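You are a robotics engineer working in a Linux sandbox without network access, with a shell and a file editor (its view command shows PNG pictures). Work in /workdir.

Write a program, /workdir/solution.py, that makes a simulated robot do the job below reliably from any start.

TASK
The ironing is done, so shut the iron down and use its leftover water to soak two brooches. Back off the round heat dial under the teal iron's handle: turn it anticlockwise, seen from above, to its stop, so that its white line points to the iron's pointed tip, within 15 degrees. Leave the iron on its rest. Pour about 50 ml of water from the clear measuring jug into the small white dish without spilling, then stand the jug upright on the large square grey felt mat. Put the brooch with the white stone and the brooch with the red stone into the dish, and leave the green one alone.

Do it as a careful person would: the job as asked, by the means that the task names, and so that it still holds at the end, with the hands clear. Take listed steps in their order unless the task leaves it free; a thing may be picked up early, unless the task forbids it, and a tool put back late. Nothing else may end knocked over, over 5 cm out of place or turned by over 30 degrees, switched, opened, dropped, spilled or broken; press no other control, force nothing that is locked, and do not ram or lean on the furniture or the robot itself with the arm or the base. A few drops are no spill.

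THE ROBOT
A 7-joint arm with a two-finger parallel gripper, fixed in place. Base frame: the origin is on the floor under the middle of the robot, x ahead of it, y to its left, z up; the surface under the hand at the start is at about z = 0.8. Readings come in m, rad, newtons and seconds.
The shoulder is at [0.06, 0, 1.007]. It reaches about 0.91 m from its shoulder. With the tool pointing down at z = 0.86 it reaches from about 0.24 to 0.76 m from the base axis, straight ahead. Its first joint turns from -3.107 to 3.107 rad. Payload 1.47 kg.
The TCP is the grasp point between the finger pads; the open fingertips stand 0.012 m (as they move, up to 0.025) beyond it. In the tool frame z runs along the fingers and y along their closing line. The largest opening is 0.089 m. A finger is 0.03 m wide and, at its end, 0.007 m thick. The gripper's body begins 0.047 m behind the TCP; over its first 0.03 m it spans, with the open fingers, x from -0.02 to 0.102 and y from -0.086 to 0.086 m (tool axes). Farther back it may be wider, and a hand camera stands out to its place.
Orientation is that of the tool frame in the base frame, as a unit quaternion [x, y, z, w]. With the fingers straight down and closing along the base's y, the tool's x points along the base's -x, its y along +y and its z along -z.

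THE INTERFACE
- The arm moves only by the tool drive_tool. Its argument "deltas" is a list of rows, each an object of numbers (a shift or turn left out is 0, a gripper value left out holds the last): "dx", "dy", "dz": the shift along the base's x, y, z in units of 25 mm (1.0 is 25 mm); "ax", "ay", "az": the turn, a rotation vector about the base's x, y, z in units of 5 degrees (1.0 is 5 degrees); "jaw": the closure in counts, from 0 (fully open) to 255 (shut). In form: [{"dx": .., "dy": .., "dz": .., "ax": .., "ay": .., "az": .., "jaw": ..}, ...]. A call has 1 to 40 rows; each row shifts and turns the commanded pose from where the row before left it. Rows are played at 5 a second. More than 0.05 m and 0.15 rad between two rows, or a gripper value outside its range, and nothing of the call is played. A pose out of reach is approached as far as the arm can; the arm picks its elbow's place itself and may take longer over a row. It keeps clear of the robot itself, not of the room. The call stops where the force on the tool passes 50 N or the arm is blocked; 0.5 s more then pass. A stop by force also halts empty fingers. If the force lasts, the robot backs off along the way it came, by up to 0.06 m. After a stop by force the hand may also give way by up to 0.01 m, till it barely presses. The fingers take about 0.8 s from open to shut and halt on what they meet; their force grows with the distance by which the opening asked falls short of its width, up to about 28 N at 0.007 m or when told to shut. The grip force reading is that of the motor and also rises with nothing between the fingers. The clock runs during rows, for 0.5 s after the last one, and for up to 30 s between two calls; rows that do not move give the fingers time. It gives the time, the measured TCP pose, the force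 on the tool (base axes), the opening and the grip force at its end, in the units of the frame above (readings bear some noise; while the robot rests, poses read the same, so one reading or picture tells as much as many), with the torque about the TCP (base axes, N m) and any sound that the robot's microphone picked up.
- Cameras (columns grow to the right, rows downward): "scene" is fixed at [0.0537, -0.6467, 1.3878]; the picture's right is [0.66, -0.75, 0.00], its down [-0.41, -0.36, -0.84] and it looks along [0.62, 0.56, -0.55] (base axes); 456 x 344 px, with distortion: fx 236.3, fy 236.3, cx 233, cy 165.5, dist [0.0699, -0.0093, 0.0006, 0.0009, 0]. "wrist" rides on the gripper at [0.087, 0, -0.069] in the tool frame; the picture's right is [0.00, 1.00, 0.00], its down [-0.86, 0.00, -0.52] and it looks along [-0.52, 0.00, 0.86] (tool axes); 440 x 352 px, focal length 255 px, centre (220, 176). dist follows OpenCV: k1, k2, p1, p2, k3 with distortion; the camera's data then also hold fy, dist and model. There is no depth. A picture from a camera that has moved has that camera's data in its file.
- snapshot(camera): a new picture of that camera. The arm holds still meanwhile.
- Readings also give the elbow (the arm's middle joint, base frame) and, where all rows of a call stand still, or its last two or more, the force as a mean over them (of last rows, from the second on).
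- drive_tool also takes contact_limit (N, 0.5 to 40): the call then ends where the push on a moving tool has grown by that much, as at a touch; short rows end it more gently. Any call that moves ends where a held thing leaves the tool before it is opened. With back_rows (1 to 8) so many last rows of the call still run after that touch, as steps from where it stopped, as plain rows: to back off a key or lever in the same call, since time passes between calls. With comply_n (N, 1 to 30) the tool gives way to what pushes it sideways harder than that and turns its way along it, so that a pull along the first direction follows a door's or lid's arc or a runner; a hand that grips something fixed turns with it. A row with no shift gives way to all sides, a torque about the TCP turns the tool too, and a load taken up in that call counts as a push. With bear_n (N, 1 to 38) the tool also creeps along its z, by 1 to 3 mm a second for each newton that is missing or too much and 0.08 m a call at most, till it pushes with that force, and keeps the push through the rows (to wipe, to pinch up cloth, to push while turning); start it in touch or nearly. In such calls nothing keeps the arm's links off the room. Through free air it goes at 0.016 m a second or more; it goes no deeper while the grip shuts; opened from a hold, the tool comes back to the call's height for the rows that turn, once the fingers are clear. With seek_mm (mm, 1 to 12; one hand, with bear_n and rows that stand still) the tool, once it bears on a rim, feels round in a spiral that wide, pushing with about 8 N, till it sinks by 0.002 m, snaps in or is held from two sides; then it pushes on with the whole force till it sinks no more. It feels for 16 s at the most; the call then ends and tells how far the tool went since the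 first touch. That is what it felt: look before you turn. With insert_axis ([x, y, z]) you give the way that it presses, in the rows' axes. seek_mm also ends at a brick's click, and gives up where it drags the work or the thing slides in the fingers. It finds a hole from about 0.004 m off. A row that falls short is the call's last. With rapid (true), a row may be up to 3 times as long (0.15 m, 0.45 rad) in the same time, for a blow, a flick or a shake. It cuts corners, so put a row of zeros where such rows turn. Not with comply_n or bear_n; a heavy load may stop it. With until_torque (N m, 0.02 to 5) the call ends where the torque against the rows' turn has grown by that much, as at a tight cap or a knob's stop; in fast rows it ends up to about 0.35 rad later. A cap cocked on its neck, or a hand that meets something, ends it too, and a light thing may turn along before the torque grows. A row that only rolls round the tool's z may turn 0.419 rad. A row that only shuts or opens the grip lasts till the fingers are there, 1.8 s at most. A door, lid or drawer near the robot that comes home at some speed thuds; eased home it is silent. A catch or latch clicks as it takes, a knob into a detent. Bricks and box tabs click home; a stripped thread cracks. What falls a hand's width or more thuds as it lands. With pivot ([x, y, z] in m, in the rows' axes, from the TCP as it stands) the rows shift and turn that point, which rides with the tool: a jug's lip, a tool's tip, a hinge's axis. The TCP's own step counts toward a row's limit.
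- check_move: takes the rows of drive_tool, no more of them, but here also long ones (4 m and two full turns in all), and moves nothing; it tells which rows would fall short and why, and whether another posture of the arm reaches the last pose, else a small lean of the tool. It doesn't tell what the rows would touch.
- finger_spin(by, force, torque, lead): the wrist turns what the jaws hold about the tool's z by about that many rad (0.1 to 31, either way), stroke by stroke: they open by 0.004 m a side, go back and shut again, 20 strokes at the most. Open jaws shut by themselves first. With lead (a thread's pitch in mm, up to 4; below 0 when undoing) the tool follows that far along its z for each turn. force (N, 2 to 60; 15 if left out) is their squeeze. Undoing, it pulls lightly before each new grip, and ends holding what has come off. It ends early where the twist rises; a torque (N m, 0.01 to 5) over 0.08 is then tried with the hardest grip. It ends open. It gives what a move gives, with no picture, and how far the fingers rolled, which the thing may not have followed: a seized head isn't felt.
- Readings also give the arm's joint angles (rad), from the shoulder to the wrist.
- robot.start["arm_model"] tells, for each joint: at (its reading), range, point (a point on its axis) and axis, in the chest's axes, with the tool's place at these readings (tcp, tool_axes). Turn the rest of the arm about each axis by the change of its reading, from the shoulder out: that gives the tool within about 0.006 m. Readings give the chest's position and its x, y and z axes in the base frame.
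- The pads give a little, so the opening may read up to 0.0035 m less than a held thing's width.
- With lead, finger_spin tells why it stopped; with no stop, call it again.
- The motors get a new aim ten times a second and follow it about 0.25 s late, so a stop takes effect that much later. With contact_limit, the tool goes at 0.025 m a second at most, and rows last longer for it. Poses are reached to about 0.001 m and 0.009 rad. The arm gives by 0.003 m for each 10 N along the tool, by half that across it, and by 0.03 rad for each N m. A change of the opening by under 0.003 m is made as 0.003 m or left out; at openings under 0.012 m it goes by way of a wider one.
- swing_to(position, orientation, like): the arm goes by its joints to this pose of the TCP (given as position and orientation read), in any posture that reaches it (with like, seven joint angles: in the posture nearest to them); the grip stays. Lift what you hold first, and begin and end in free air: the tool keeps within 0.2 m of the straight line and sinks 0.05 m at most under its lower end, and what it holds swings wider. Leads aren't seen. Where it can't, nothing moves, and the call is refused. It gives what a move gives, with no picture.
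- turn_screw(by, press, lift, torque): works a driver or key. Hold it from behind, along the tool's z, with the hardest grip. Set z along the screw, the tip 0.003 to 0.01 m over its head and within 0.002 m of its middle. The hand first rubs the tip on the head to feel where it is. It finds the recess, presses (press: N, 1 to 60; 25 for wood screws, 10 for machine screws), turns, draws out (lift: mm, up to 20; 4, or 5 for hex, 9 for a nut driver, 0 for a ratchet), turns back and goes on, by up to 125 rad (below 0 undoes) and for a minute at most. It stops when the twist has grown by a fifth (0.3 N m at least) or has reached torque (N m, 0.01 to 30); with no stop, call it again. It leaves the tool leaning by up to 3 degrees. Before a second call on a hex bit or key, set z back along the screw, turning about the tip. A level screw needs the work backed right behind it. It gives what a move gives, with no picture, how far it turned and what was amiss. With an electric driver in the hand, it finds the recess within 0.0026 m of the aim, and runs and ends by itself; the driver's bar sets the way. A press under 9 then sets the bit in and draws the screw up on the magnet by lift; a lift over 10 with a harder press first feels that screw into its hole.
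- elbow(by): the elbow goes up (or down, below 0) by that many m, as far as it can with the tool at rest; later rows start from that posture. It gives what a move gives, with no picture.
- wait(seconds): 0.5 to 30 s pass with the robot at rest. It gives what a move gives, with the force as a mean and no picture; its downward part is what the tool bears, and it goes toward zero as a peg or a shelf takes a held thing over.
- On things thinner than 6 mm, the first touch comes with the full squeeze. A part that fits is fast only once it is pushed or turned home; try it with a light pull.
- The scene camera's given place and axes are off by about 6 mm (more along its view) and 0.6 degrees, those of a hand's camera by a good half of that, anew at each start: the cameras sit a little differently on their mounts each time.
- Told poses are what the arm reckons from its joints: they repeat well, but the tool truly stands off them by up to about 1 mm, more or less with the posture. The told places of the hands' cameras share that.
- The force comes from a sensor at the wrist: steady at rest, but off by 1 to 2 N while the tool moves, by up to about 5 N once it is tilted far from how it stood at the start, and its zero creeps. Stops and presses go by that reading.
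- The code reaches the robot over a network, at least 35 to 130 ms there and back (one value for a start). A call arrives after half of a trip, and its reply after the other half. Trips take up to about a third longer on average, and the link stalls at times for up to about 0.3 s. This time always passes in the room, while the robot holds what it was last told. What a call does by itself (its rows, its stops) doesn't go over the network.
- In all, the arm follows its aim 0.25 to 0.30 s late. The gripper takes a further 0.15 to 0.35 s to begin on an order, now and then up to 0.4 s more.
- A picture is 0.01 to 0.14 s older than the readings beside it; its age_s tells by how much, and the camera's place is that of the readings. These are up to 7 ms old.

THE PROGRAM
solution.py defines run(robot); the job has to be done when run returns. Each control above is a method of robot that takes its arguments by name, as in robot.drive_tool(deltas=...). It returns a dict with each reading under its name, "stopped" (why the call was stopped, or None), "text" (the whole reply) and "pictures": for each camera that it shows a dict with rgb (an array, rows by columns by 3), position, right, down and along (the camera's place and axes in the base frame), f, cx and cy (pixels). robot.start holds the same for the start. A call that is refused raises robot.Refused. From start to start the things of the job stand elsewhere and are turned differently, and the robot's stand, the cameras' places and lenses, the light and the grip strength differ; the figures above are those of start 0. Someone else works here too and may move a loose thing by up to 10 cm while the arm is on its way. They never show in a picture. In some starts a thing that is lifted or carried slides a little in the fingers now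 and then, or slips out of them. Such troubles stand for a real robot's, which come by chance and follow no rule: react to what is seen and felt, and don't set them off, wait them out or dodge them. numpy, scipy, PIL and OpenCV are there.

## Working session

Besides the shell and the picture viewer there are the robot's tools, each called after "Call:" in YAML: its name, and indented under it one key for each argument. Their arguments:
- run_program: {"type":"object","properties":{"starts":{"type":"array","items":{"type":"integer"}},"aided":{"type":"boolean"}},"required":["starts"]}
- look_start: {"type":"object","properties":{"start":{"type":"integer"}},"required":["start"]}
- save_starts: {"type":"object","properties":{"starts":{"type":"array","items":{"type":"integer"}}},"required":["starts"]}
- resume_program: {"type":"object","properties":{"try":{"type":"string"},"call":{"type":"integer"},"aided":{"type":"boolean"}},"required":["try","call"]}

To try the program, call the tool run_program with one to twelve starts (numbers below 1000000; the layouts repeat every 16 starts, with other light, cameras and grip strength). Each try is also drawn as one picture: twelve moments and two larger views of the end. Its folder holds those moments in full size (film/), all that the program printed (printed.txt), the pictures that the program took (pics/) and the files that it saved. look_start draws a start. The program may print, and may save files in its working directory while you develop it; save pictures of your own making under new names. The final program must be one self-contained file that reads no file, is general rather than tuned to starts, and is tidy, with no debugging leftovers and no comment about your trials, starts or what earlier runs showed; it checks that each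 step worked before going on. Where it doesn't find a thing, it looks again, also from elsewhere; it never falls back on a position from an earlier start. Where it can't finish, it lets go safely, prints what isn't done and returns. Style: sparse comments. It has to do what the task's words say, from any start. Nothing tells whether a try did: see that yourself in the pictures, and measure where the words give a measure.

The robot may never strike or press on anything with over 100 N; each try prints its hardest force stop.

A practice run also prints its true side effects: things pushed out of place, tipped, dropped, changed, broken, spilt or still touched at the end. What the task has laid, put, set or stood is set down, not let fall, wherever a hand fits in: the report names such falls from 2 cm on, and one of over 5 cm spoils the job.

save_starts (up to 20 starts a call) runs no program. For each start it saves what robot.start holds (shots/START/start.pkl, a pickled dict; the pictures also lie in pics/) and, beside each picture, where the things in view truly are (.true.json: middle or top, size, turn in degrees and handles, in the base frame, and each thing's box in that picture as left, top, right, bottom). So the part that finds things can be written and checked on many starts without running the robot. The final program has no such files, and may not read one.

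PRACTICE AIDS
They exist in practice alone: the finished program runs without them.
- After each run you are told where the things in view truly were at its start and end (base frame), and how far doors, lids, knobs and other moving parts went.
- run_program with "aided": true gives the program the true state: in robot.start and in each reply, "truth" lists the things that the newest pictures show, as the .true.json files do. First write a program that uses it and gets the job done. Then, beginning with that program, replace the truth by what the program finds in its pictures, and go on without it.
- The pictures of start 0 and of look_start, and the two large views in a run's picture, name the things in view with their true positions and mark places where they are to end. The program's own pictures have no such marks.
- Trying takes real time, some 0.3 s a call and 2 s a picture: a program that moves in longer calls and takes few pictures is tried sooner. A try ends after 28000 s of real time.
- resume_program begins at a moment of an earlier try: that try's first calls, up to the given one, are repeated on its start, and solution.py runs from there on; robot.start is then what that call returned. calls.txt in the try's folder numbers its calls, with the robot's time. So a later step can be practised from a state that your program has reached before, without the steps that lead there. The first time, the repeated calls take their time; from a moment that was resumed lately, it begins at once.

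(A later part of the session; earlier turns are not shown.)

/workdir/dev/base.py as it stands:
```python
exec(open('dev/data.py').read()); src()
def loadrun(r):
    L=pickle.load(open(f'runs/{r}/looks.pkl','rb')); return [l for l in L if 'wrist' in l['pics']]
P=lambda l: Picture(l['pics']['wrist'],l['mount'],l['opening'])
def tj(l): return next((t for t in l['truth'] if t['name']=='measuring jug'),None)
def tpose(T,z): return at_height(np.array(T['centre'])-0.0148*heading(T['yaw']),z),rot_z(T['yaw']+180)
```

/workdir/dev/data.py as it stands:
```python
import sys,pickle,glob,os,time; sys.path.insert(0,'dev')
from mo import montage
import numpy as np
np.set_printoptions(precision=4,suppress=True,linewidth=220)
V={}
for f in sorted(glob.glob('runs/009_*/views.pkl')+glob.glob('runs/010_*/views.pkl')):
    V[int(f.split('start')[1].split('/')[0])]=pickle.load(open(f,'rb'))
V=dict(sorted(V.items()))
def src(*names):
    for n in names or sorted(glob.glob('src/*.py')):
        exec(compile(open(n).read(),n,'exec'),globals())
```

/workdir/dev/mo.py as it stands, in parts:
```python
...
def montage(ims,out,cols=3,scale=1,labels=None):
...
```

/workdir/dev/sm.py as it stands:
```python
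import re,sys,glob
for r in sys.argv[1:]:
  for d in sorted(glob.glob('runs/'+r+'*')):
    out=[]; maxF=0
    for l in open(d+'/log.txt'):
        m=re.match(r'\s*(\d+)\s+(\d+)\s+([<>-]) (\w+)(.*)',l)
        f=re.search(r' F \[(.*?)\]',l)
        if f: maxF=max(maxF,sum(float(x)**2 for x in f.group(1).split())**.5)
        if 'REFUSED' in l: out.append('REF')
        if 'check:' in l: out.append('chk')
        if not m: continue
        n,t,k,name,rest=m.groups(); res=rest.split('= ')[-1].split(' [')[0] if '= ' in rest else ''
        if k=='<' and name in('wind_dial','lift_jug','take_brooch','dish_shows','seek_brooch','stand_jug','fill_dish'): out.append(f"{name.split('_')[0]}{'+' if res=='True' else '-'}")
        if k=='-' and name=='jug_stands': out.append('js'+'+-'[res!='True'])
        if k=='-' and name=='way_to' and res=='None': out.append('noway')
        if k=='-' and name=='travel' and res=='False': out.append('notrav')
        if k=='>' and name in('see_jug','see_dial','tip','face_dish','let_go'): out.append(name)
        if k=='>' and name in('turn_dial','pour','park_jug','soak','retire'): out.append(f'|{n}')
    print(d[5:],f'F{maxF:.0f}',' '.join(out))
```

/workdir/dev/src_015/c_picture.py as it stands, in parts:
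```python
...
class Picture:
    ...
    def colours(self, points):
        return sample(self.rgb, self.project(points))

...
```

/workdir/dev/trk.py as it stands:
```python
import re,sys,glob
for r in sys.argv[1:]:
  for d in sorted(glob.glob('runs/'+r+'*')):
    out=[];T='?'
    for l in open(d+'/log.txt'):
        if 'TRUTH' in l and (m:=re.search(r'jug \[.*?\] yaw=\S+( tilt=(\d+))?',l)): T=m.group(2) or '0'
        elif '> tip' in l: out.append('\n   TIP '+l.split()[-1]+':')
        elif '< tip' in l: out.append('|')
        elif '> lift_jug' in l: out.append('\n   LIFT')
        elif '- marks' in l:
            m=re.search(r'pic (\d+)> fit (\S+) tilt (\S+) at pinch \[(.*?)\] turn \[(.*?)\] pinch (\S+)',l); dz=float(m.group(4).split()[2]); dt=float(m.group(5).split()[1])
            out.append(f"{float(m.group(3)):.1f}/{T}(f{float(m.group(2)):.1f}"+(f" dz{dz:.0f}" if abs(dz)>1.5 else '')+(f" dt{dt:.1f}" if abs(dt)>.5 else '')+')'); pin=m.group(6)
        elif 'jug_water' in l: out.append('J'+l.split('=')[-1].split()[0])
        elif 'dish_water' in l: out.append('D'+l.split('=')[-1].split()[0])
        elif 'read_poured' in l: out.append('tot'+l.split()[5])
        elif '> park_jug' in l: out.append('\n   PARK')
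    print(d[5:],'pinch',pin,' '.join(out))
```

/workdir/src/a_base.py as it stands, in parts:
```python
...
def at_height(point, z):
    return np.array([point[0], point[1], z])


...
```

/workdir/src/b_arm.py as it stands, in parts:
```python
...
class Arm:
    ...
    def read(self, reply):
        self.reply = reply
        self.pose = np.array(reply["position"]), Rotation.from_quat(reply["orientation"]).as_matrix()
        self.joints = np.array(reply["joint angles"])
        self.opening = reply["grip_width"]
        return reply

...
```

Call:
run_program:
  starts: [64,67,68,70,71,73,75,76,77,78,79,91]
  aided: true

```text
start 64: the program ran to its end; ended at 373 s after 207 calls; force stops 0; side effects: none; picture: runs/019_start64/film.png
truly, at the start (base frame, m): iron heat dial middle [0.665, 0.24, 0.885], turned to 170.0 degrees (shut 0.0, open 270.0); measuring jug middle [0.613, 0.455, 0.872], turned -93.0 degrees; trinket dish middle [0.268, -0.125, 0.812], turned 97.0 degrees; pressing mat top [0.743, -0.16, 0.811], turned -90.0 degrees; hijab brooch middle [0.543, 0.06, 0.817], turned -90.0 degrees; pressing mat middle [0.743, -0.16, 0.806], turned -90.0 degrees
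truly, at the end (base frame, m): iron heat dial middle [0.664, 0.239, 0.885], turned to 0.6 degrees (shut 0.0, open 270.0); measuring jug middle [0.589, -0.237, 0.884], turned 100.0 degrees; trinket dish middle [0.268, -0.125, 0.812], turned 97.0 degrees; iron middle [0.649, 0.239, 0.882], turned 0.0 degrees
truly, parts that move: iron heat dial turns from 0 (shut) to 270 (open) degrees: 170 at the start, 0.6 to 170.1 on the way, 0.6 at the end; water spray trigger turns from 0 (shut) to 20 (open) degrees: -0 at the start, -0 to -0 on the way, -0 at the end; left table drawer slides from 0 (shut) to 300 (open) mm: 0 at the start, 0 to 0 on the way, 0 at the end; middle table drawer slides from 0 (shut) to 300 (open) mm: 0 at the start, 0 to 0 on the way, 0 at the end
solution.py:1751: RuntimeWarning: invalid value encountered in arccos
  gaps[np.array([np.degrees(np.arccos(-p[0][1][2, 2])) < want - 1 for p in paths])] = -1
calls 207 time 372.5 poured [28, 29, 47]

start 67: the program ran to its end; ended at 350 s after 187 calls; force stops 0; side effects: none; picture: runs/019_start67/film.png
truly, at the start (base frame, m): iron heat dial middle [0.665, 0.19, 0.885], turned to 170.0 degrees (shut 0.0, open 270.0); measuring jug middle [0.562, 0.376, 0.872], turned -167.0 degrees; trinket dish middle [0.297, -0.014, 0.812], turned 147.0 degrees; pressing mat top [0.692, -0.21, 0.811], turned -90.0 degrees; hijab brooch middle [0.662, -0.01, 0.817], turned -90.0 degrees; hijab brooch middle [0.492, 0.01, 0.817], turned -90.0 degrees; left table drawer middle [0.388, 0.112, 0.676], slid to 0.0 (shut 0.0, open 0.3); iron middle [0.65, 0.19, 0.882], turned 0.0 degrees; iron rest middle [0.65, 0.19, 0.803], turned -90.0 degrees
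truly, at the end (base frame, m): iron heat dial middle [0.665, 0.189, 0.885], turned to 0.2 degrees (shut 0.0, open 270.0); measuring jug middle [0.542, -0.315, 0.884], turned -101.0 degrees; trinket dish middle [0.298, -0.014, 0.812], turned 148.0 degrees; pressing mat top [0.692, -0.21, 0.811], turned -90.0 degrees; iron middle [0.65, 0.188, 0.882], turned 0.0 degrees; iron rest middle [0.65, 0.189, 0.803], turned -90.0 degrees
truly, parts that move: iron heat dial turns from 0 (shut) to 270 (open) degrees: 170 at the start, 0.2 to 171.8 on the way, 0.2 at the end; left table drawer slides from 0 (shut) to 300 (open) mm: 0 at the start, 0 to 0 on the way, 0 at the end; water spray trigger turns from 0 (shut) to 20 (open) degrees: -0 at the start, -0 to -0 on the way, -0 at the end; middle table drawer slides from 0 (shut) to 300 (open) mm: 0 at the start, 0 to 0 on the way, 0 at the end
calls 187 time 350.3 poured [30, 29, 51]

start 68: the program ran to its end; ended at 345 s after 188 calls; force stops 0; side effects: none; picture: runs/019_start68/film.png
truly, at the start (base frame, m): iron heat dial middle [0.665, 0.24, 0.885], turned to 170.0 degrees (shut 0.0, open 270.0); measuring jug middle [0.63, 0.432, 0.872], turned -91.0 degrees; trinket dish middle [0.44, 0.2, 0.812], turned 92.0 degrees; pressing mat top [0.692, -0.16, 0.811], turned -90.0 degrees; hijab brooch middle [0.662, 0.04, 0.817], turned -90.0 degrees; hijab brooch middle [0.492, 0.06, 0.817], turned -90.0 degrees
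truly, at the end (base frame, m): iron heat dial middle [0.664, 0.24, 0.885], turned to 0.4 degrees (shut 0.0, open 270.0); measuring jug middle [0.531, -0.246, 0.884], turned 178.0 degrees; trinket dish middle [0.44, 0.2, 0.812], turned 92.0 degrees; pressing mat top [0.692, -0.16, 0.811], turned -90.0 degrees; hijab brooch middle [0.442, 0.177, 0.82], turned -84.0 degrees; iron middle [0.649, 0.239, 0.882], turned 0.0 degrees
truly, parts that move: iron heat dial turns from 0 (shut) to 270 (open) degrees: 170 at the start, 0 to 170.9 on the way, 0.4 at the end; water spray trigger turns from 0 (shut) to 20 (open) degrees: -0 at the start, -0 to -0 on the way, -0 at the end
calls 188 time 344.5 poured [38, 57]

start 70: the program ran to its end; ended at 400 s after 209 calls; force stops 0; side effects: none; picture: runs/019_start70/film.png
truly, at the start (base frame, m): iron heat dial middle [0.665, 0.24, 0.885], turned to 170.0 degrees (shut 0.0, open 270.0); measuring jug middle [0.659, 0.402, 0.872], turned -3.0 degrees; trinket dish middle [0.254, 0.297, 0.812], turned -76.0 degrees; pressing mat top [0.717, -0.125, 0.811], turned -90.0 degrees; hijab brooch middle [0.517, 0.095, 0.817], turned -90.0 degrees
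truly, at the end (base frame, m): iron heat dial middle [0.665, 0.239, 0.885], turned to 0.7 degrees (shut 0.0, open 270.0); measuring jug middle [0.556, -0.214, 0.884], turned 166.0 degrees; trinket dish middle [0.255, 0.298, 0.812], turned -76.0 degrees; iron middle [0.65, 0.239, 0.882], turned 0.0 degrees
truly, parts that move: iron heat dial turns from 0 (shut) to 270 (open) degrees: 170 at the start, 0 to 170.1 on the way, 0.7 at the end; water spray trigger turns from 0 (shut) to 20 (open) degrees: -0 at the start, -0 to -0 on the way, -0 at the end; left table drawer slides from 0 (shut) to 300 (open) mm: 0 at the start, 0 to 0 on the way, 0 at the end
solution.py:1751: RuntimeWarning: invalid value encountered in arccos
  gaps[np.array([np.degrees(np.arccos(-p[0][1][2, 2])) < want - 1 for p in paths])] = -1
calls 209 time 399.7 poured [20, 32, 33, 53]

start 71: the program ran to its end; ended at 323 s after 177 calls; force stops 0; side effects: none; picture: runs/019_start71/film.png
truly, at the start (base frame, m): iron heat dial middle [0.665, 0.24, 0.885], turned to 170.0 degrees (shut 0.0, open 270.0); measuring jug middle [0.458, 0.443, 0.872], turned -141.0 degrees; trinket dish middle [0.257, 0.109, 0.812], turned -173.0 degrees; pressing mat top [0.717, -0.126, 0.811], turned -90.0 degrees; hijab brooch middle [0.687, 0.074, 0.817], turned -90.0 degrees; hijab brooch middle [0.517, 0.094, 0.817], turned -90.0 degrees; iron middle [0.65, 0.24, 0.882], turned 0.0 degrees; iron rest middle [0.65, 0.24, 0.803], turned -90.0 degrees
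truly, at the end (base frame, m): iron heat dial middle [0.664, 0.24, 0.885], turned to 0.7 degrees (shut 0.0, open 270.0); measuring jug middle [0.567, -0.231, 0.884], turned -97.0 degrees; trinket dish middle [0.257, 0.109, 0.812], turned -173.0 degrees; pressing mat top [0.717, -0.126, 0.811], turned -90.0 degrees; iron middle [0.649, 0.24, 0.882], turned 0.0 degrees
truly, parts that move: iron heat dial turns from 0 (shut) to 270 (open) degrees: 170 at the start, 0 to 170.2 on the way, 0.7 at the end; water spray trigger turns from 0 (shut) to 20 (open) degrees: -0 at the start, -0 to -0 on the way, -0 at the end; left table drawer slides from 0 (shut) to 300 (open) mm: 0 at the start, 0 to 0 on the way, 0 at the end; middle table drawer slides from 0 (shut) to 300 (open) mm: 0 at the start, 0 to 0 on the way, 0 at the end
solution.py:1751: RuntimeWarning: invalid value encountered in arccos
  gaps[np.array([np.degrees(np.arccos(-p[0][1][2, 2])) < want - 1 for p in paths])] = -1
calls 177 time 322.5 poured [46]

start 73: the program ran to its end; ended at 320 s after 161 calls; force stops 0; side effects: none; picture: runs/019_start73/film.png
truly, at the start (base frame, m): iron heat dial middle [0.665, 0.29, 0.885], turned to 170.0 degrees (shut 0.0, open 270.0); measuring jug middle [0.656, 0.488, 0.872], turned 163.0 degrees; pressing mat top [0.696, -0.11, 0.811], turned -90.0 degrees; hijab brooch middle [0.666, 0.09, 0.817], turned -90.0 degrees; hijab brooch middle [0.496, 0.11, 0.817], turned -90.0 degrees
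truly, at the end (base frame, m): iron heat dial middle [0.663, 0.29, 0.885], turned to 0.4 degrees (shut 0.0, open 270.0); measuring jug middle [0.545, -0.215, 0.884], turned -101.0 degrees; trinket dish middle [0.276, 0.295, 0.812], turned -132.0 degrees; pressing mat top [0.696, -0.11, 0.811], turned -90.0 degrees
truly, parts that move: iron heat dial turns from 0 (shut) to 270 (open) degrees: 170 at the start, 0 to 170.6 on the way, 0.4 at the end; water spray trigger turns from 0 (shut) to 20 (open) degrees: -0 at the start, -0 to -0 on the way, -0 at the end
solution.py:1751: RuntimeWarning: invalid value encountered in arccos
  gaps[np.array([np.degrees(np.arccos(-p[0][1][2, 2])) < want - 1 for p in paths])] = -1
calls 161 time 320.0 poured [32, 48]

start 75: the program ran to its end; ended at 346 s after 175 calls; force stops 0; side effects: none; picture: runs/019_start75/film.png
truly, at the start (base frame, m): iron heat dial middle [0.665, 0.24, 0.885], turned to 170.0 degrees (shut 0.0, open 270.0); measuring jug middle [0.55, 0.431, 0.872], turned 74.0 degrees; trinket dish middle [0.348, 0.158, 0.812], turned 23.0 degrees; pressing mat top [0.717, -0.13, 0.811], turned -90.0 degrees; hijab brooch middle [0.687, 0.07, 0.817], turned -90.0 degrees; hijab brooch middle [0.517, 0.09, 0.817], turned -90.0 degrees; pressing mat middle [0.717, -0.13, 0.806], turned -90.0 degrees
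truly, at the end (base frame, m): iron heat dial middle [0.663, 0.24, 0.885], turned to 0.4 degrees (shut 0.0, open 270.0); measuring jug middle [0.555, -0.229, 0.884], turned -149.0 degrees; trinket dish middle [0.347, 0.157, 0.812], turned 24.0 degrees; pressing mat top [0.717, -0.13, 0.811], turned -90.0 degrees; iron middle [0.648, 0.24, 0.882], turned 0.0 degrees
truly, parts that move: iron heat dial turns from 0 (shut) to 270 (open) degrees: 170 at the start, 0 to 170.1 on the way, 0.4 at the end; water spray trigger turns from 0 (shut) to 20 (open) degrees: -0 at the start, -0 to -0 on the way, -0 at the end; left table drawer slides from 0 (shut) to 300 (open) mm: 0 at the start, 0 to 0 on the way, 0 at the end; middle table drawer slides from 0 (shut) to 300 (open) mm: 0 at the start, 0 to 0 on the way, 0 at the end
calls 175 time 345.8 poured [0, 27, 41, 58]

start 76: the program ran to its end; ended at 387 s after 209 calls; force stops 0; side effects: none; picture: runs/019_start76/film.png
truly, at the start (base frame, m): iron heat dial middle [0.665, 0.19, 0.885], turned to 170.0 degrees (shut 0.0, open 270.0); measuring jug middle [0.596, 0.406, 0.872], turned -158.0 degrees; trinket dish middle [0.286, 0.164, 0.812], turned 52.0 degrees; pressing mat top [0.717, -0.173, 0.811], turned -90.0 degrees; hijab brooch middle [0.687, 0.027, 0.817], turned -90.0 degrees; hijab brooch middle [0.517, 0.047, 0.817], turned -90.0 degrees
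truly, at the end (base frame, m): iron heat dial middle [0.664, 0.19, 0.885], turned to 0.7 degrees (shut 0.0, open 270.0); measuring jug middle [0.565, -0.252, 0.884], turned 109.0 degrees; trinket dish middle [0.286, 0.164, 0.812], turned 52.0 degrees; pressing mat top [0.717, -0.173, 0.811], turned -90.0 degrees; iron middle [0.649, 0.19, 0.882], turned 0.0 degrees; iron rest middle [0.65, 0.19, 0.803], turned -90.0 degrees
truly, parts that move: iron heat dial turns from 0 (shut) to 270 (open) degrees: 170 at the start, 0 to 170.1 on the way, 0.7 at the end; water spray trigger turns from 0 (shut) to 20 (open) degrees: -0 at the start, -0 to -0 on the way, -0 at the end; left table drawer slides from 0 (shut) to 300 (open) mm: 0 at the start, 0 to 0 on the way, 0 at the end; middle table drawer slides from 0 (shut) to 300 (open) mm: 0 at the start, 0 to 0 on the way, 0 at the end
solution.py:1751: RuntimeWarning: invalid value encountered in arccos
  gaps[np.array([np.degrees(np.arccos(-p[0][1][2, 2])) < want - 1 for p in paths])] = -1
calls 209 time 387.4 poured [27, 27, 45, 51]

start 77: the program ran to its end; ended at 367 s after 194 calls; force stops 0; side effects: none; picture: runs/019_start77/film.png
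truly, at the start (base frame, m): iron heat dial middle [0.665, 0.24, 0.885], turned to 170.0 degrees (shut 0.0, open 270.0); measuring jug middle [0.637, 0.438, 0.872], turned 155.0 degrees; trinket dish middle [0.326, -0.055, 0.812], turned -171.0 degrees; pressing mat top [0.684, -0.16, 0.811], turned -90.0 degrees; hijab brooch middle [0.654, 0.04, 0.817], turned -90.0 degrees; hijab brooch middle [0.484, 0.06, 0.817], turned -90.0 degrees
truly, at the end (base frame, m): iron heat dial middle [0.663, 0.239, 0.885], turned to 0.3 degrees (shut 0.0, open 270.0); measuring jug middle [0.534, -0.263, 0.884], turned 95.0 degrees; trinket dish middle [0.326, -0.055, 0.812], turned -171.0 degrees; pressing mat top [0.684, -0.16, 0.811], turned -90.0 degrees; hijab brooch middle [0.342, -0.059, 0.817], turned -86.0 degrees; iron middle [0.648, 0.239, 0.882], turned 0.0 degrees
truly, parts that move: iron heat dial turns from 0 (shut) to 270 (open) degrees: 170 at the start, 0 to 170.1 on the way, 0.3 at the end; water spray trigger turns from 0 (shut) to 20 (open) degrees: -0 at the start, -0 to -0 on the way, -0 at the end
solution.py:1751: RuntimeWarning: invalid value encountered in arccos
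  gaps[np.array([np.degrees(np.arccos(-p[0][1][2, 2])) < want - 1 for p in paths])] = -1
calls 194 time 366.8 poured [24, 24, 46]

start 78: the program ran to its end; ended at 372 s after 192 calls; force stops 0; side effects: none; picture: runs/019_start78/film.png
truly, at the start (base frame, m): iron heat dial middle [0.665, 0.24, 0.885], turned to 170.0 degrees (shut 0.0, open 270.0); measuring jug middle [0.599, 0.449, 0.872], turned -100.0 degrees; trinket dish middle [0.356, 0.287, 0.812], turned -2.0 degrees; pressing mat top [0.743, -0.16, 0.811], turned -90.0 degrees; hijab brooch middle [0.713, 0.04, 0.817], turned -90.0 degrees; hijab brooch middle [0.543, 0.06, 0.817], turned -90.0 degrees
truly, at the end (base frame, m): iron heat dial middle [0.663, 0.241, 0.885], turned to 0.7 degrees (shut 0.0, open 270.0); measuring jug middle [0.582, -0.248, 0.884], turned 179.0 degrees; trinket dish middle [0.355, 0.287, 0.812], turned -3.0 degrees; pressing mat top [0.743, -0.16, 0.811], turned -90.0 degrees; iron middle [0.648, 0.241, 0.882], turned 0.0 degrees
truly, parts that move: iron heat dial turns from 0 (shut) to 270 (open) degrees: 170 at the start, 0 to 170.2 on the way, 0.7 at the end; water spray trigger turns from 0 (shut) to 20 (open) degrees: -0 at the start, -0 to -0 on the way, -0 at the end
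solution.py:1751: RuntimeWarning: invalid value encountered in arccos
  gaps[np.array([np.degrees(np.arccos(-p[0][1][2, 2])) < want - 1 for p in paths])] = -1
calls 192 time 372.0 poured [41, 13, 26, 37, 53]

start 79: the program ran to its end; ended at 373 s after 199 calls; force stops 0; side effects: none; picture: runs/019_start79/film.png
truly, at the start (base frame, m): iron heat dial middle [0.665, 0.19, 0.885], turned to 170.0 degrees (shut 0.0, open 270.0); measuring jug middle [0.498, 0.371, 0.872], turned 175.0 degrees; trinket dish middle [0.393, 0.188, 0.812], turned 163.0 degrees; pressing mat top [0.75, -0.21, 0.811], turned -90.0 degrees; hijab brooch middle [0.72, -0.01, 0.817], turned -90.0 degrees; hijab brooch middle [0.55, 0.01, 0.817], turned -90.0 degrees; iron middle [0.65, 0.19, 0.882], turned 0.0 degrees; iron rest middle [0.65, 0.19, 0.803], turned -90.0 degrees
truly, at the end (base frame, m): iron heat dial middle [0.663, 0.19, 0.885], turned to 0.2 degrees (shut 0.0, open 270.0); measuring jug middle [0.585, -0.297, 0.884], turned -179.0 degrees; trinket dish middle [0.394, 0.188, 0.812], turned 162.0 degrees; pressing mat top [0.75, -0.21, 0.811], turned -90.0 degrees; iron middle [0.648, 0.19, 0.882], turned 0.0 degrees; iron rest middle [0.649, 0.19, 0.803], turned -90.0 degrees
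truly, parts that move: iron heat dial turns from 0 (shut) to 270 (open) degrees: 170 at the start, 0 to 170.1 on the way, 0.2 at the end; water spray trigger turns from 0 (shut) to 20 (open) degrees: -0 at the start, -0 to -0 on the way, -0 at the end
calls 199 time 372.6 poured [27, 27, 41, 42, 47]

start 91: the program ran to its end; ended at 334 s after 174 calls; force stops 0; side effects: none; picture: runs/019_start91/film.png
truly, at the start (base frame, m): iron heat dial middle [0.665, 0.24, 0.885], turned to 170.0 degrees (shut 0.0, open 270.0); measuring jug middle [0.55, 0.431, 0.872], turned 74.0 degrees; trinket dish middle [0.348, 0.158, 0.812], turned 23.0 degrees; pressing mat top [0.717, -0.13, 0.811], turned -90.0 degrees; hijab brooch middle [0.687, 0.07, 0.817], turned -90.0 degrees; hijab brooch middle [0.517, 0.09, 0.817], turned -90.0 degrees; iron middle [0.65, 0.24, 0.882], turned 0.0 degrees; iron rest middle [0.65, 0.24, 0.803], turned -90.0 degrees
truly, at the end (base frame, m): iron heat dial middle [0.664, 0.239, 0.885], turned to 0.5 degrees (shut 0.0, open 270.0); measuring jug middle [0.556, -0.22, 0.884], turned -179.0 degrees; trinket dish middle [0.348, 0.159, 0.812], turned 24.0 degrees; pressing mat top [0.717, -0.13, 0.811], turned -90.0 degrees; iron middle [0.649, 0.239, 0.882], turned 0.0 degrees
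truly, parts that move: iron heat dial turns from 0 (shut) to 270 (open) degrees: 170 at the start, 0 to 170.3 on the way, 0.5 at the end; water spray trigger turns from 0 (shut) to 20 (open) degrees: -0 at the start, -0 to -0 on the way, -0 at the end
solution.py:1751: RuntimeWarning: invalid value encountered in arccos
  gaps[np.array([np.degrees(np.arccos(-p[0][1][2, 2])) < want - 1 for p in paths])] = -1
calls 174 time 334.0 poured [21, 21, 47]
```

```bash
cd /workdir; python3 dev/sm.py 019 | cut -c1-330; python3 dev/trk.py 019 2>&1 | sed 's/(f[0-9.]*)//g; s/ tot[0-9]*//' | awk '/^019/{p=($1~/(78|75|68|70|79|71)$/)} p' | cut -c1-220; grep -h -E "< tip|^.{10} *water |dish_water|jug_water|wait" runs/019_start78/log.txt | cut -c1-140 | head -40
```

```text
019_start64 F5 |6 see_dial wind+ |46 see_jug js+ js+ lift+ face_dish tip fill- js+ stand+ see_jug REF REF REF REF REF REF notrav REF REF REF REF REF REF notrav js+ js+ lift+ face_dish tip fill+ |146 js+ stand+ |157 take+ face_dish dish+ |176 take- take- take+ face_dish dish+ |206
019_start67 F6 |6 see_dial wind+ |46 see_jug js+ js+ lift+ face_dish tip fill- js+ stand+ see_jug js+ js+ lift+ face_dish tip fill+ |124 js+ stand+ |138 take+ face_dish dish+ |156 take- take- take+ face_dish dish+ |186
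019_start68 F5 |6 see_dial wind+ |46 see_jug js+ js+ lift+ face_dish tip tip fill+ |94 js+ stand+ |107 take+ face_dish take- take+ face_dish dish+ |142 take+ face_dish dish- seek- |187
019_start70 F6 |6 see_dial wind+ |46 see_jug js+ js+ lift+ face_dish tip tip fill- js+ stand+ see_jug js+ js+ lift+ face_dish tip fill+ |143 js+ stand+ |155 take+ face_dish dish+ |174 take+ face_dish take- take+ face_dish dish+ |208
019_start71 F6 |6 see_dial wind+ |46 see_jug js+ js+ lift+ face_dish tip fill+ |82 js+ stand+ see_jug js+ js+ lift+ js+ stand+ |124 take- seek+ take- take+ face_dish dish+ |158 take+ face_dish dish+ |176
019_start73 F5 |6 see_dial wind+ |46 see_jug notrav js+ js+ lift+ face_dish tip tip fill+ |92 js+ stand+ |106 take+ face_dish take- take+ face_dish dish+ |142 take+ face_dish dish+ |160
019_start75 F6 |6 see_dial wind+ |46 see_jug js+ js+ lift+ face_dish tip tip tip tip fill+ |125 js+ stand+ |139 take+ face_dish dish+ |157 take+ face_dish dish+ |174
019_start76 F6 |6 see_dial wind+ |46 see_jug js+ js+ lift+ face_dish tip fill- js+ stand+ see_jug js+ js+ lift+ face_dish tip tip fill+ |144 js+ stand+ |158 take- seek+ take- take+ face_dish dish+ |191 take+ face_dish dish+ |208
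019_start77 F8 |6 see_dial wind+ |46 see_jug js+ js+ lift+ face_dish tip fill- js+ stand+ see_jug js+ js+ lift+ face_dish tip fill+ |126 js+ stand+ |139 take+ face_dish dish+ |158 take+ face_dish take- take+ face_dish dish+ |193
019_start78 F5 |6 see_dial wind+ |48 see_jug js+ js+ lift+ face_dish tip tip tip tip tip fill+ |139 js+ stand+ |153 take+ face_dish dish+ |172 take+ face_dish dish+ |191
019_start79 F5 |6 see_dial wind+ |46 see_jug js+ js+ lift+ face_dish tip fill- js+ stand+ see_jug js+ js+ lift+ face_dish tip tip tip fill+ |150 js+ stand+ |163 take+ face_dish dish+ |181 take+ face_dish dish+ |198
019_start91 F7 |6 see_dial wind+ |46 see_jug js+ js+ lift+ face_dish tip fill- js+ stand+ see_jug js+ js+ lift+ face_dish tip fill+ |126 js+ stand+ |139 take+ face_dish dish+ |156 take+ face_dish dish+ |173
019_start68 pinch 141 J365.7 -0.0/0 -0.0/0 
   LIFT 1.3/2(f2.2 dt1.3) J347.3 -0.1/0 
   TIP 58.2: 52.0/52 56.7/57 58.2/58 58.1/58 58.1/58 | 0.1/1(f2.2 dz-2) D37.77 J320.7> 
   TIP 58.53: 52.6/53(f2.1 dz-2) 57.1/57 58.2/58 58.5/59 58.5/59 58.5/59 | -0.1/0 D57.36 J301> 
   PARK -0.1/0 0.0/0
019_start70 pinch 144 J312.5 -0.0/0 -0.0/0 
   LIFT 0.2/0 J310.8 4.0/4(f1.6 dz-13 dt4.0) 
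   TIP 59.89: 53.6/53 57.9/58(f1.4 dt-0.5) 59.8/59 60.0/59 60.0/59 | 1.1/3(f1.4 dz-2 dt1.1) D20.38 J273.2> 
   TIP 61.33: 54.0/52(f1.1 dz-5 dt-1.1) 60.1/58 60.6/59 60.6/59(f1.4 dt-0.6) 60.9/60 61.2/60 61.0/60 60.8/60 | -1.0/4(f1.0 dz2 dt-0.9) D32.44 J253.7> 1.2/2(f1.6 dt1.1) -0.0/0 J284.6 0.0/0 -0.0/0 
   LIFT 1.1/2(f3.0 dt0.9) -0.1/0 D33.24 J284.6> 
   TIP 61.21: 55.4/55 59.4/59 61.1/61 61.1/61 61.1/61 | 0.0/0 D53.34 J261.8> 
   PARK 0.3/0(f3.5 dz-2) 0.0/0
019_start71 pinch 139 J392.6 -0.0/0 0.0/0 
   LIFT 0.7/2(f1.4 dz-2) J374.1 0.2/1 
   TIP 56.96: 50.9/51 55.4/56 56.4/57 57.1/58 57.1/58 57.1/58 | -0.2/1 D46.17 J335.6> 
   PARK 0.3/1 0.0/0 J352.3 -0.0/0 -0.0/0 
   LIFT 1.0/2(f2.8 dt1.2) 0.1/0 -0.0/0
019_start75 pinch -146 J385.9 -0.0/0 -0.0/0 
   LIFT 0.8/0(f0.8 dt0.6) J392.6 0.1/0 
   TIP 56.12: 49.9/49 54.6/54 55.9/55 55.9/55 55.9/55 | -0.2/0 D0 J369> 
   TIP 56.82: 52.6/52(f1.0 dz-4 dt1.8) 55.2/55 56.6/56 56.5/56 56.8/57 56.9/57 56.9/57 | -0.1/0 D27.08 J360.7> 
   TIP 57.76: 53.4/53(f1.0 dz-4 dt1.9) 56.4/56 57.6/57 57.5/57 57.5/57 | 0.0/0 D41.21 J344> 
   TIP 57.77: 51.6/51 56.3/56 57.4/56 57.8/58 57.8/58 57.7/58 | 1.6/2(f0.9 dz-6 dt1.5) D57.87 J335.6> 
   PARK 1.1/2(f1.0 dz-3 dt0.9) -0.0/0
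019_start78 pinch 138 J354 -0.0/0 -0.0/0 
   LIFT 1.3/2(f2.7 dt1.3) J332.3 -0.1/0 
   TIP 57.89: 51.9/52 56.1/56 57.7/58 57.6/58 57.5/58 | 0.1/0 D0 J312.5> 
   TIP 57.76: 51.5/52 56.0/56 57.7/58 57.8/58 57.8/58 | 0.2/0 D13.45 J319.1> 
   TIP 58.06: 52.0/52 56.2/56 57.7/58 58.0/58 57.9/58 57.9/58 | 0.4/1 D25.97 J307.5> 
   TIP 58.9: 52.9/53 57.5/57 58.5/59 58.9/59 58.9/59 58.9/59 | 0.0/0 D36.51 J292.8> 
   TIP 59.39: 53.2/53 57.9/58 59.1/59 59.5/60 59.8/60 59.7/60 | 0.0/0 D52.84 J281.3> 
   PARK 0.0/0 -0.0/0
019_start79 pinch 139 J347.3 0.0/0 0.0/0 
   LIFT 0.8/2(f2.1 dt0.7) J347.3 0.3/0 
   TIP 58.2: 51.9/52 56.7/57 57.8/58 58.1/58 58.1/58 58.1/58 | -0.0/0 D27.08 J322.4> -0.2/0 0.0/0 J317.4 0.0/0 -0.0/0 
   LIFT 1.2/2(f2.6 dt1.1) -0.0/0 D27.45 J320.7> 
   TIP 58.73: 52.5/52 57.3/57 58.5/58 58.5/58 58.5/58 | 0.1/0 D40.77 J307.5> 
   TIP 58.77: 52.5/53 57.3/57 58.6/59 58.6/58 58.7/58 | 0.1/0 D41.65 J314.1> 
   TIP 59.07: 52.8/53 57.7/58 58.8/59 58.9/59 58.9/59 58.9/59 | -0.3/59 D46.63 J309.2> 
   PARK 0.0/0 0.0/0
 53   107    - jug_water (<pic 51>, <pic 53>) ([0.603  0.4633 0.8   ], R(x>81,z[0. 0. 1.])) = 354 [0.0s]
 60   119      wait 0 [0.5594 0.4262 0.9219] F [ 0.14 -0.2   0.08] T [0.03 0.02 0.  ] w=0.0304 0.0  
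 63   125      wait 0 [0.5593 0.4256 0.9463] F [ 0.11 -0.03 -5.28] T [-0.17  0.2  -0.01] w=0.0057 27.3  
 64   125    - jug_water (<pic 59>) ([0.603  0.4633 0.8   ], R(x>81,z[0. 0. 1.])) = 332.3 [0.0s]
 76   154      wait 0 [0.2749 0.3263 0.9696] F [ 0.9   0.32 -0.72] T [ 0.17 -0.57  0.03] w=0.0057 27.4  
 78   156      wait 0 [0.2749 0.3263 0.9696] F [ 0.92  0.34 -0.7 ] T [ 0.17 -0.59  0.03] w=0.0057 27.4  
 80   164   < tip = 57.51 [2.0s]
 81   164   - dish_water <pic 81> [0.3562 0.2881 0.824 ] = 0 [0.0s]
 81   164   - jug_water (<pic 81>) ([0.4169 0.1839 0.8457], R(x>0,z[0. 0. 1.])) = 312.5 [0.0s]
 81   164   water 354 trim -1.3 overlap 0.04995
 89   180      wait 0 [0.2765 0.3262 0.9695] F [ 0.8   0.26 -1.01] T [ 0.16 -0.52  0.04] w=0.0057 27.0  
 91   181      wait 0 [0.2765 0.3262 0.9695] F [ 0.78  0.26 -1.01] T [ 0.17 -0.56  0.04] w=0.0057 26.9  
 93   189   < tip = 57.81 [1.9s]
 94   189   - dish_water <pic 94> [0.3561 0.2883 0.824 ] = 13.45 [0.0s]
 94   189   - jug_water (<pic 94>) ([0.4173 0.1836 0.8452], R(x>0,z[0. 0. 1.])) = 319.1 [0.0s]
 94   189   water 354 trim -1.43 overlap 0.04906
104   206      wait 0 [0.2769 0.3262 0.9693] F [ 0.84  0.18 -0.61] T [ 0.19 -0.57  0.01] w=0.0057 27.1  
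106   208      wait 0 [0.2769 0.3262 0.9693] F [ 0.85  0.18 -0.56] T [ 0.19 -0.57  0.  ] w=0.0057 27.4  
108   216   < tip = 57.94 [2.3s]
109   216   - dish_water <pic 109> [0.3559 0.2881 0.824 ] = 25.97 [0.0s]
109   216   - jug_water (<pic 109>) ([0.4164 0.1838 0.8464], R(x>0,z[0.01 0.   1.  ])) = 307.5 [0.0s]
109   216   water 354 trim -1.13 overlap 0.0495
119   232      wait 0 [0.2779 0.3259 0.9681] F [ 1.01  0.33 -0.51] T [ 0.18 -0.57  0.  ] w=0.0057 27.4  
121   234      wait 0 [0.2779 0.3259 0.9681] F [ 0.99  0.34 -0.44] T [ 0.17 -0.56  0.02] w=0.0057 27.0  
123   242   < tip = 58.91 [2.1s]
124   242   - dish_water <pic 124> [0.3561 0.2883 0.824 ] = 36.51 [0.0s]
124   242   - jug_water (<pic 124>) ([0.4165 0.1834 0.8468], R(x>0,z[0. 0. 1.])) = 292.8 [0.0s]
124   242   water 354 trim -0.2905 overlap 0.04817
134   258      wait 0 [0.2799 0.3259 0.9675] F [ 0.63  0.15 -0.41] T [ 0.18 -0.59  0.  ] w=0.0057 27.2  
136   260      wait 0 [0.2799 0.3259 0.9675] F [ 0.61  0.15 -0.39] T [ 0.18 -0.62  0.  ] w=0.0057 27.7  
138   268   < tip = 59.74 [2.1s]
139   268   - dish_water <pic 139> [0.3562 0.2883 0.824 ] = 52.84 [0.0s]
139   268   - jug_water (<pic 139>) ([0.4166 0.1833 0.8471], R(x>0,z[0. 0. 1.])) = 281.3 [0.0s]
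139   268   water 354 trim 0.199 overlap 0.04811
143   280      wait 0 [ 0.5537 -0.2131  0.9621] F [-0.24 -0.22 -4.56] T [ 0.2   0.14 -0.01] w=0.0057 27.4  
148   290      wait 0 [ 0.554  -0.2138  0.9336] F [ 0.23 -0.24 -2.52] T [0.22 0.08 0.  ] w=0.0057 27.2  
150   292      wait 0 [ 0.5544 -0.214   0.9334] F [-0.54 -0.45  0.63] T [ 0.12  0.12 -0.03] w=0.0057 27.1  
```

```bash
cd /workdir; for s in 68 70 73 77; do echo == $s; sed -n '/> soak/,$p' runs/019_start$s/log.txt | grep -E "stopped|left|TRUTH|w=0.0[0-3].* 2[0-9]\.|reach_over =|soak" | cut -c1-210 | head -32; done
```

```text
== 68
107   222 > soak white
110   228   < reach_over = (3.971, 12, [-0.007  -0.0005 -0.    ]) [0.1s]
114   234     drive_tool 13 [0.6673 0.0411 0.838 ] F [-0.9  0.4  1.1] T [-0.06 -0.12 -0.03] w=0.0459 0.1 stopped in row 8: the force on the tool changed by as much as was aske 
116   236     drive_tool 2 [0.6668 0.0413 0.8401] F [-0.76  0.48  0.24] T [-0.1  -0.08 -0.05] w=0.0316 27.6  
117   238     drive_tool 7 [0.6669 0.0414 0.8679] F [-0.8  0.6 -0.2] T [-0.1  -0.12 -0.06] w=0.0316 28.0  
119   242      drive_tool 27 [0.5724 0.1101 0.8697] F [-0.5  0.4  0.3] T [-0.07 -0.09 -0.04] w=0.0 21.7 stopped in row 13: the held thing left the tool; the commanded pose is 
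124   250   < reach_over = (12.12, 12, [-0.0068 -0.0015 -0.    ]) [0.1s]
125   250     TRUTH: brooch [0.599 0.086 0.817] yaw=-87.0 tilt=0
127   253   < reach_over = (9.051, 12, [-0.0069 -0.0011 -0.    ]) [0.1s]
131   258     drive_tool 13 [0.6038 0.0872 0.838 ] F [-0.6  0.4  1. ] T [-0.09 -0.08 -0.04] w=0.0459 0.1 stopped in row 7: the force on the tool changed by as much as was aske 
133   261     drive_tool 2 [0.6039 0.087  0.8422] F [-1.49 -0.02  1.82] T [-0.01 -0.02 -0.02] w=0.03 28.0  
134   263     drive_tool 7 [0.604  0.0871 0.8683] F [-0.8  0.1  0.1] T [-0.04 -0.11 -0.05] w=0.0289 28.1  
136   268      drive_tool 21 [0.4442 0.2037 0.8717] F [-0.65 -0.16  0.01] T [ 0.   -0.09 -0.04] w=0.0289 27.7  
137   268      TRUTH: brooch [0.441 0.203 0.846] yaw=-73.0 tilt=9
138   270     drive_tool 3 [0.431  0.1956 0.8656] F [-0.5  0.  -0.2] T [-0.03 -0.07 -0.03] w=0.0 21.8 stopped in row 3: the held thing left the tool; the commanded pose is  
142   275     TRUTH: brooch [0.445 0.194 0.813] yaw=-82.0 tilt=0
142   275 < soak = None [1.6s]
142   275 > soak red
144   278   < reach_over = (8.278, 12, [-0.0069 -0.001  -0.    ]) [0.1s]
148   284     drive_tool 13 [0.4958 0.0616 0.838 ] F [-0.6  0.2  1. ] T [-0.06 -0.07 -0.04] w=0.0464 0.8 stopped in row 7: the force on the tool changed by as much as was aske 
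150   288     drive_tool 2 [0.4961 0.0614 0.8419] F [-1.58  0.07  2.33] T [ 0.01 -0.06 -0.03] w=0.0297 27.9  
151   290     drive_tool 7 [0.4959 0.0614 0.868 ] F [-0.8  0.1  0.1] T [-0.04 -0.1  -0.05] w=0.0289 28.1  
153   293      drive_tool 17 [0.4479 0.1945 0.8721] F [-0.1  0.   0.2] T [-0.01 -0.03 -0.04] w=0.0 17.1 stopped in row 14: the held thing left the tool; the commanded pose is 
157   298     TRUTH: brooch [0.442 0.177 0.82 ] yaw=-84.0 tilt=21
187   343 < soak = None [3.5s]
== 70
155   305 > soak white
158   310   < reach_over = (96.6, 0, [-0.  0.  0.]) [0.1s]
162   316     drive_tool 13 [0.6886 0.0755 0.8357] F [0.4 0.3 1.2] T [-0.03 -0.01 -0.01] w=0.046 0.7 stopped in row 8: the force on the tool changed by as much as was aske 
164   319     drive_tool 2 [0.688  0.0754 0.8378] F [0.23 0.06 0.37] T [-0.01  0.02 -0.01] w=0.0312 27.4  
165   321     drive_tool 7 [0.6879 0.0753 0.8655] F [-0.1  0.1 -0.7] T [ 0.   -0.03 -0.01] w=0.0312 28.1  
167   326      drive_tool 23 [0.4303 0.1274 0.8651] F [-0.3 -0.3  0.3] T [ 0.06 -0.06  0.01] w=0.0312 27.3  
168   331      drive_tool 22 [0.2544 0.2972 0.8687] F [ 0.26  0.31 -0.05] T [-0.01  0.01 -0.01] w=0.0312 27.2  
169   331      TRUTH: brooch [0.254 0.297 0.848] yaw=-128.0 tilt=0
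170   332     drive_tool 2 [0.2468 0.285  0.8633] F [-0.1  0.1 -0.2] T [ 0.   -0.03 -0.01] w=0.0312 28.2  
171   336     drive_tool 13 [0.2467 0.2855 0.8385] F [0.  0.3 0.5] T [-0.03 -0.01  0.  ] w=0.0312 28.0  
174   340 < soak = None [0.8s]
174   340 > soak red
176   343   < reach_over = (11.23, 12, [-0.0069 -0.0014 -0.    ]) [0.1s]
180   348     drive_tool 13 [0.5208 0.0957 0.8378] F [ 0.7 -0.2  1.2] T [0.08 0.09 0.01] w=0.0464 0.2 stopped in row 8: the force on the tool changed by as much as was aske 
182   351     drive_tool 2 [0.5207 0.0956 0.8413] F [ 0.15 -0.46  1.69] T [0.07 0.11 0.01] w=0.0304 28.0  
183   353     drive_tool 7 [0.5213 0.0958 0.8687] F [ 0.3 -0.3  0.2] T [0.06 0.04 0.  ] w=0.0293 27.9  
185   356      drive_tool 31 [0.4061 0.1841 0.87  ] F [0.9 0.2 0.1] T [0.   0.12 0.  ] w=0.0 22.6 stopped in row 15: the held thing left the tool; the commanded pose is 
190   365   < reach_over = (28, 12, [-0.0062 -0.0033 -0.    ]) [0.1s]
191   365     TRUTH: brooch [0.435 0.161 0.805] yaw=-80.0 tilt=0
193   369   < reach_over = (153.1, 0, [-0.  0.  0.]) [0.1s]
197   375     drive_tool 13 [0.4362 0.1613 0.8238] F [ 0.2 -0.2  0.6] T [0.05 0.04 0.  ] w=0.0456 0.1 stopped in row 7: the force on the tool changed by as much as was aske 
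199   378     drive_tool 2 [0.4362 0.1613 0.8263] F [0.14 0.15 0.37] T [ 0.02  0.   -0.01] w=0.0319 28.0  
200   380     drive_tool 10 [0.4361 0.1613 0.8659] F [0.4 0.2 0.4] T [-0.01  0.05 -0.01] w=0.0319 28.2  
202   389      drive_tool 39 [0.2554 0.2977 0.87  ] F [ 0.38 -0.2   0.43] T [ 0.04  0.05 -0.01] w=0.0319 28.2  
203   389      TRUTH: brooch [0.256 0.298 0.849] yaw=-176.0 tilt=0
204   390     drive_tool 3 [0.2635 0.3102 0.8637] F [0.3 0.1 0.5] T [ 0.    0.03 -0.01] w=0.0319 27.9  
205   394     drive_tool 13 [0.2638 0.3104 0.8392] F [-0.1  0.1  0.4] T [ 0.   -0.02  0.  ] w=0.0319 27.3  
208   398     TRUTH: dish [0.255 0.298 0.812] yaw=-76.0 tilt=0; brooch [0.265 0.312 0.813] yaw=-176.0 tilt=0
208   398 < soak = None [1.4s]
== 73
106   221 > soak white
109   226   < reach_over = (8.351, 24, [-0.0059 -0.0009 -0.    ]) [0.1s]
113   232     drive_tool 13 [0.6647 0.0895 0.839 ] F [ 0.5  0.8 -0.3] T [-0.11  0.   -0.03] w=0.0464 0.3 stopped in row 9: the force on the tool changed by as much as was aske 
115   236     drive_tool 2 [0.665  0.0895 0.8425] F [0.77 0.45 0.59] T [-0.02  0.04 -0.03] w=0.0296 28.1  
116   238     drive_tool 8 [0.6643 0.0895 0.8698] F [ 0.4  0.5 -1.4] T [-0.06 -0.04 -0.02] w=0.0292 27.3  
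118   241      drive_tool 40 [0.6028 0.1225 0.8699] F [ 0.6  1.2 -1.4] T [-0.12 -0.01 -0.05] w=0.0 22.6 stopped in row 12: the held thing left the tool; the commanded pose is 
123   249   < reach_over = (12.71, 0, [0. 0. 0.]) [0.1s]
124   249     TRUTH: brooch [0.631 0.103 0.817] yaw=-89.0 tilt=0
126   253   < reach_over = (-79.82, 0, [ 0. -0. -0.]) [0.1s]
130   259     drive_tool 13 [0.6301 0.1032 0.8352] F [0.2 0.2 0.6] T [-0.04  0.04  0.  ] w=0.0456 0.2 stopped in row 9: the force on the tool changed by as much as was aske 
132   261     drive_tool 2 [0.6298 0.1031 0.8372] F [0.17 0.14 0.06] T [-0.03  0.03  0.  ] w=0.0315 28.7  
133   264     drive_tool 8 [0.6294 0.1032 0.865 ] F [ 0.1  0.5 -0.5] T [-0.07  0.    0.  ] w=0.0315 28.1  
135   270      drive_tool 26 [0.4528 0.1992 0.8671] F [ 0.4  0.2 -0.2] T [-0.02  0.05  0.  ] w=0.0315 28.3  
136   276      drive_tool 26 [0.2773 0.2947 0.8687] F [ 0.2   0.2  -0.59] T [-0.03  0.02  0.01] w=0.0315 27.8  
137   276      TRUTH: brooch [0.277 0.295 0.849] yaw=44.0 tilt=1
138   277     drive_tool 3 [0.2669 0.2836 0.863 ] F [ 0.4  0.6 -0.5] T [-0.09  0.04  0.  ] w=0.0315 27.9  
139   280     drive_tool 13 [0.267  0.2838 0.8381] F [-0.2  0.5 -0.4] T [-0.06 -0.04  0.01] w=0.0315 28.3  
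142   284     TRUTH: dish [0.276 0.295 0.812] yaw=-132.0 tilt=0; brooch [0.266 0.285 0.813] yaw=46.0 tilt=0
142   284 < soak = None [1.6s]
142   284 > soak red
144   288   < reach_over = (-16.01, 24, [-0.0058  0.0017  0.    ]) [0.1s]
148   294     drive_tool 13 [0.4936 0.1101 0.8393] F [0.5 0.2 0. ] T [-0.11  0.03 -0.04] w=0.046 0.4 stopped in row 9: the force on the tool changed by as much as was aske 
150   296     drive_tool 2 [0.4937 0.1088 0.8414] F [ 0.45  0.6  -1.  ] T [-0.09  0.   -0.04] w=0.0304 27.8  
151   299     drive_tool 8 [0.4934 0.1099 0.8689] F [ 0.7  0.5 -1.3] T [-0.09  0.02 -0.04] w=0.0304 27.7  
153   304      drive_tool 24 [0.361  0.2175 0.8709] F [ 0.8  1.2 -1.6] T [-0.13  0.01 -0.04] w=0.0304 28.0  
154   309      drive_tool 23 [0.2756 0.2921 0.8729] F [ 0.51  0.83 -0.73] T [-0.07  0.07  0.03] w=0.0304 28.1  
155   309      TRUTH: brooch [0.276 0.295 0.849] yaw=10.0 tilt=1
156   310     drive_tool 2 [0.2775 0.3068 0.8682] F [ 0.4  0.7 -0.6] T [-0.06  0.05  0.  ] w=0.0304 27.4  
157   314     drive_tool 13 [0.2773 0.3068 0.8433] F [ 0.5  1.  -0.6] T [-0.11  0.04  0.02] w=0.0304 28.2  
160   318     TRUTH: brooch [0.266 0.284 0.813] yaw=46.0 tilt=0; brooch [0.279 0.313 0.813] yaw=12.0 tilt=0
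160   318 < soak = None [0.8s]
== 77
139   274 > soak white
142   280   < reach_over = (3.937, 12, [-0.007  -0.0005 -0.    ]) [0.1s]
146   285     drive_tool 13 [0.6583 0.0409 0.8377] F [0.1 0.  0.3] T [-0.02  0.04  0.01] w=0.046 0.2 stopped in row 9: the force on the tool changed by as much as was aske 
148   288     drive_tool 2 [0.6584 0.0399 0.8412] F [ 0.13 -0.39  0.69] T [0.02 0.01 0.02] w=0.0308 28.0  
149   290     drive_tool 8 [0.6579 0.0404 0.8683] F [ 0.2  0.  -0.8] T [0.   0.02 0.01] w=0.0289 28.4  
151   297      drive_tool 32 [ 0.3275 -0.0523  0.8714] F [-0.25 -0.79 -0.09] T [ 0.13 -0.04  0.  ] w=0.0289 28.7  
152   297      TRUTH: brooch [ 0.326 -0.053  0.846] yaw=-23.0 tilt=8
153   299     drive_tool 3 [ 0.323  -0.0672  0.8657] F [-0.3 -0.7 -0.1] T [ 0.1  -0.04  0.  ] w=0.0289 27.8  
154   301     drive_tool 13 [ 0.3233 -0.0666  0.8469] F [-0.2 -0.9  0. ] T [ 0.14 -0.03 -0.01] w=0.0 22.6 stopped in row 10: the held thing left the tool; the commanded pose is 
158   306     TRUTH: brooch [ 0.315 -0.062  0.813] yaw=-31.0 tilt=0
158   306 < soak = None [0.8s]
158   306 > soak red
160   311   < reach_over = (8.123, 12, [-0.0069 -0.001  -0.    ]) [0.1s]
164   317     drive_tool 13 [0.4876 0.0605 0.8377] F [0.  0.  0.3] T [0.02 0.02 0.  ] w=0.046 0.1 stopped in row 9: the force on the tool changed by as much as was aske 
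166   319     drive_tool 2 [0.4874 0.0605 0.8411] F [-0.63 -0.27  1.03] T [0.03 0.03 0.03] w=0.0304 27.7  
167   321     drive_tool 8 [0.4873 0.0604 0.8682] F [ 0.  -0.1 -0.8] T [0.02 0.   0.01] w=0.0293 28.2  
169   324      drive_tool 21 [ 0.3945 -0.0045  0.8697] F [ 0.1 -0.2 -0.5] T [0.04 0.02 0.01] w=0.0 23.3 stopped in row 12: the held thing left the tool; the commanded pose is 
174   335   < reach_over = (-131.1, 0, [-0.0053 -0.006  -0.    ]) [0.1s]
175   335     TRUTH: brooch [0.427 0.015 0.817] yaw=-86.0 tilt=0
177   340   < reach_over = (2.104, 0, [0. 0. 0.]) [0.1s]
181   346     drive_tool 13 [0.4277 0.0143 0.8351] F [ 0.1 -0.6  0.7] T [0.11 0.03 0.01] w=0.0456 0.1 stopped in row 9: the force on the tool changed by as much as was aske 
183   349     drive_tool 2 [0.4276 0.0144 0.8373] F [-0.02 -0.64 -0.28] T [0.09 0.01 0.  ] w=0.032 27.5  
184   351     drive_tool 8 [0.4275 0.0144 0.8655] F [ 0.2 -0.5 -0.6] T [0.08 0.03 0.  ] w=0.032 28.2  
186   355      drive_tool 15 [ 0.326  -0.0547  0.869 ] F [ 0.16 -0.47 -0.56] T [0.06 0.04 0.  ] w=0.0308 28.0  
187   355      TRUTH: brooch [ 0.325 -0.054  0.849] yaw=-87.0 tilt=1
188   356     drive_tool 3 [ 0.342  -0.0581  0.8638] F [ 0.  -0.5 -0.4] T [0.08 0.01 0.  ] w=0.0308 27.9  
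189   360     drive_tool 13 [ 0.3427 -0.0583  0.8409] F [ 0.  -0.5  0.6] T [0.07 0.03 0.01] w=0.0308 28.1 stopped in row 13: the force on the tool changed by as much as was ask 
190   360     drive_tool 2 [ 0.3423 -0.0585  0.8433] F [ 0.3 -0.5 -0.4] T [0.08 0.04 0.01] w=0.0308 27.9  
193   365     TRUTH: brooch [ 0.315 -0.063  0.813] yaw=-31.0 tilt=0; brooch [ 0.342 -0.059  0.817] yaw=-86.0 tilt=17
193   365 < soak = None [1.4s]
```

```bash
cd /workdir; cat > dev/ends.py <<'EOF'
# the last close look into the dish of each run
exec(open('dev/base.py').read())
import re
ims=[];lab=[]
for a in sys.argv[1:]:
  for d in sorted(glob.glob('runs/'+a+'*')):
    r=d[5:]; t=open(d+'/log.txt').read(); L={l['n']:l for l in loadrun(r)}
    m=re.findall(r'> dish_shows 2.*?find_dish <pic (\d+)>',t,re.S)
    if not m: continue
    l=L[int(m[-1])]
    span=np.arange(-.075,.075,.0006); pts=np.stack(np.broadcast_arrays(span[None,:],-span[:,None],0.),-1)+at_height(l['dish'],.815)
    im=P(l).colours(pts); im=np.clip(im*min(2,170/np.percentile(im,90)),0,255)
    ims.append(im.astype(np.uint8)); lab.append(f"{r[9:]}:{m[-1]}")
montage(ims,'out/a.png',6,1,lab)
EOF
python3 dev/ends.py 019 018
```

```text
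(no output)
```

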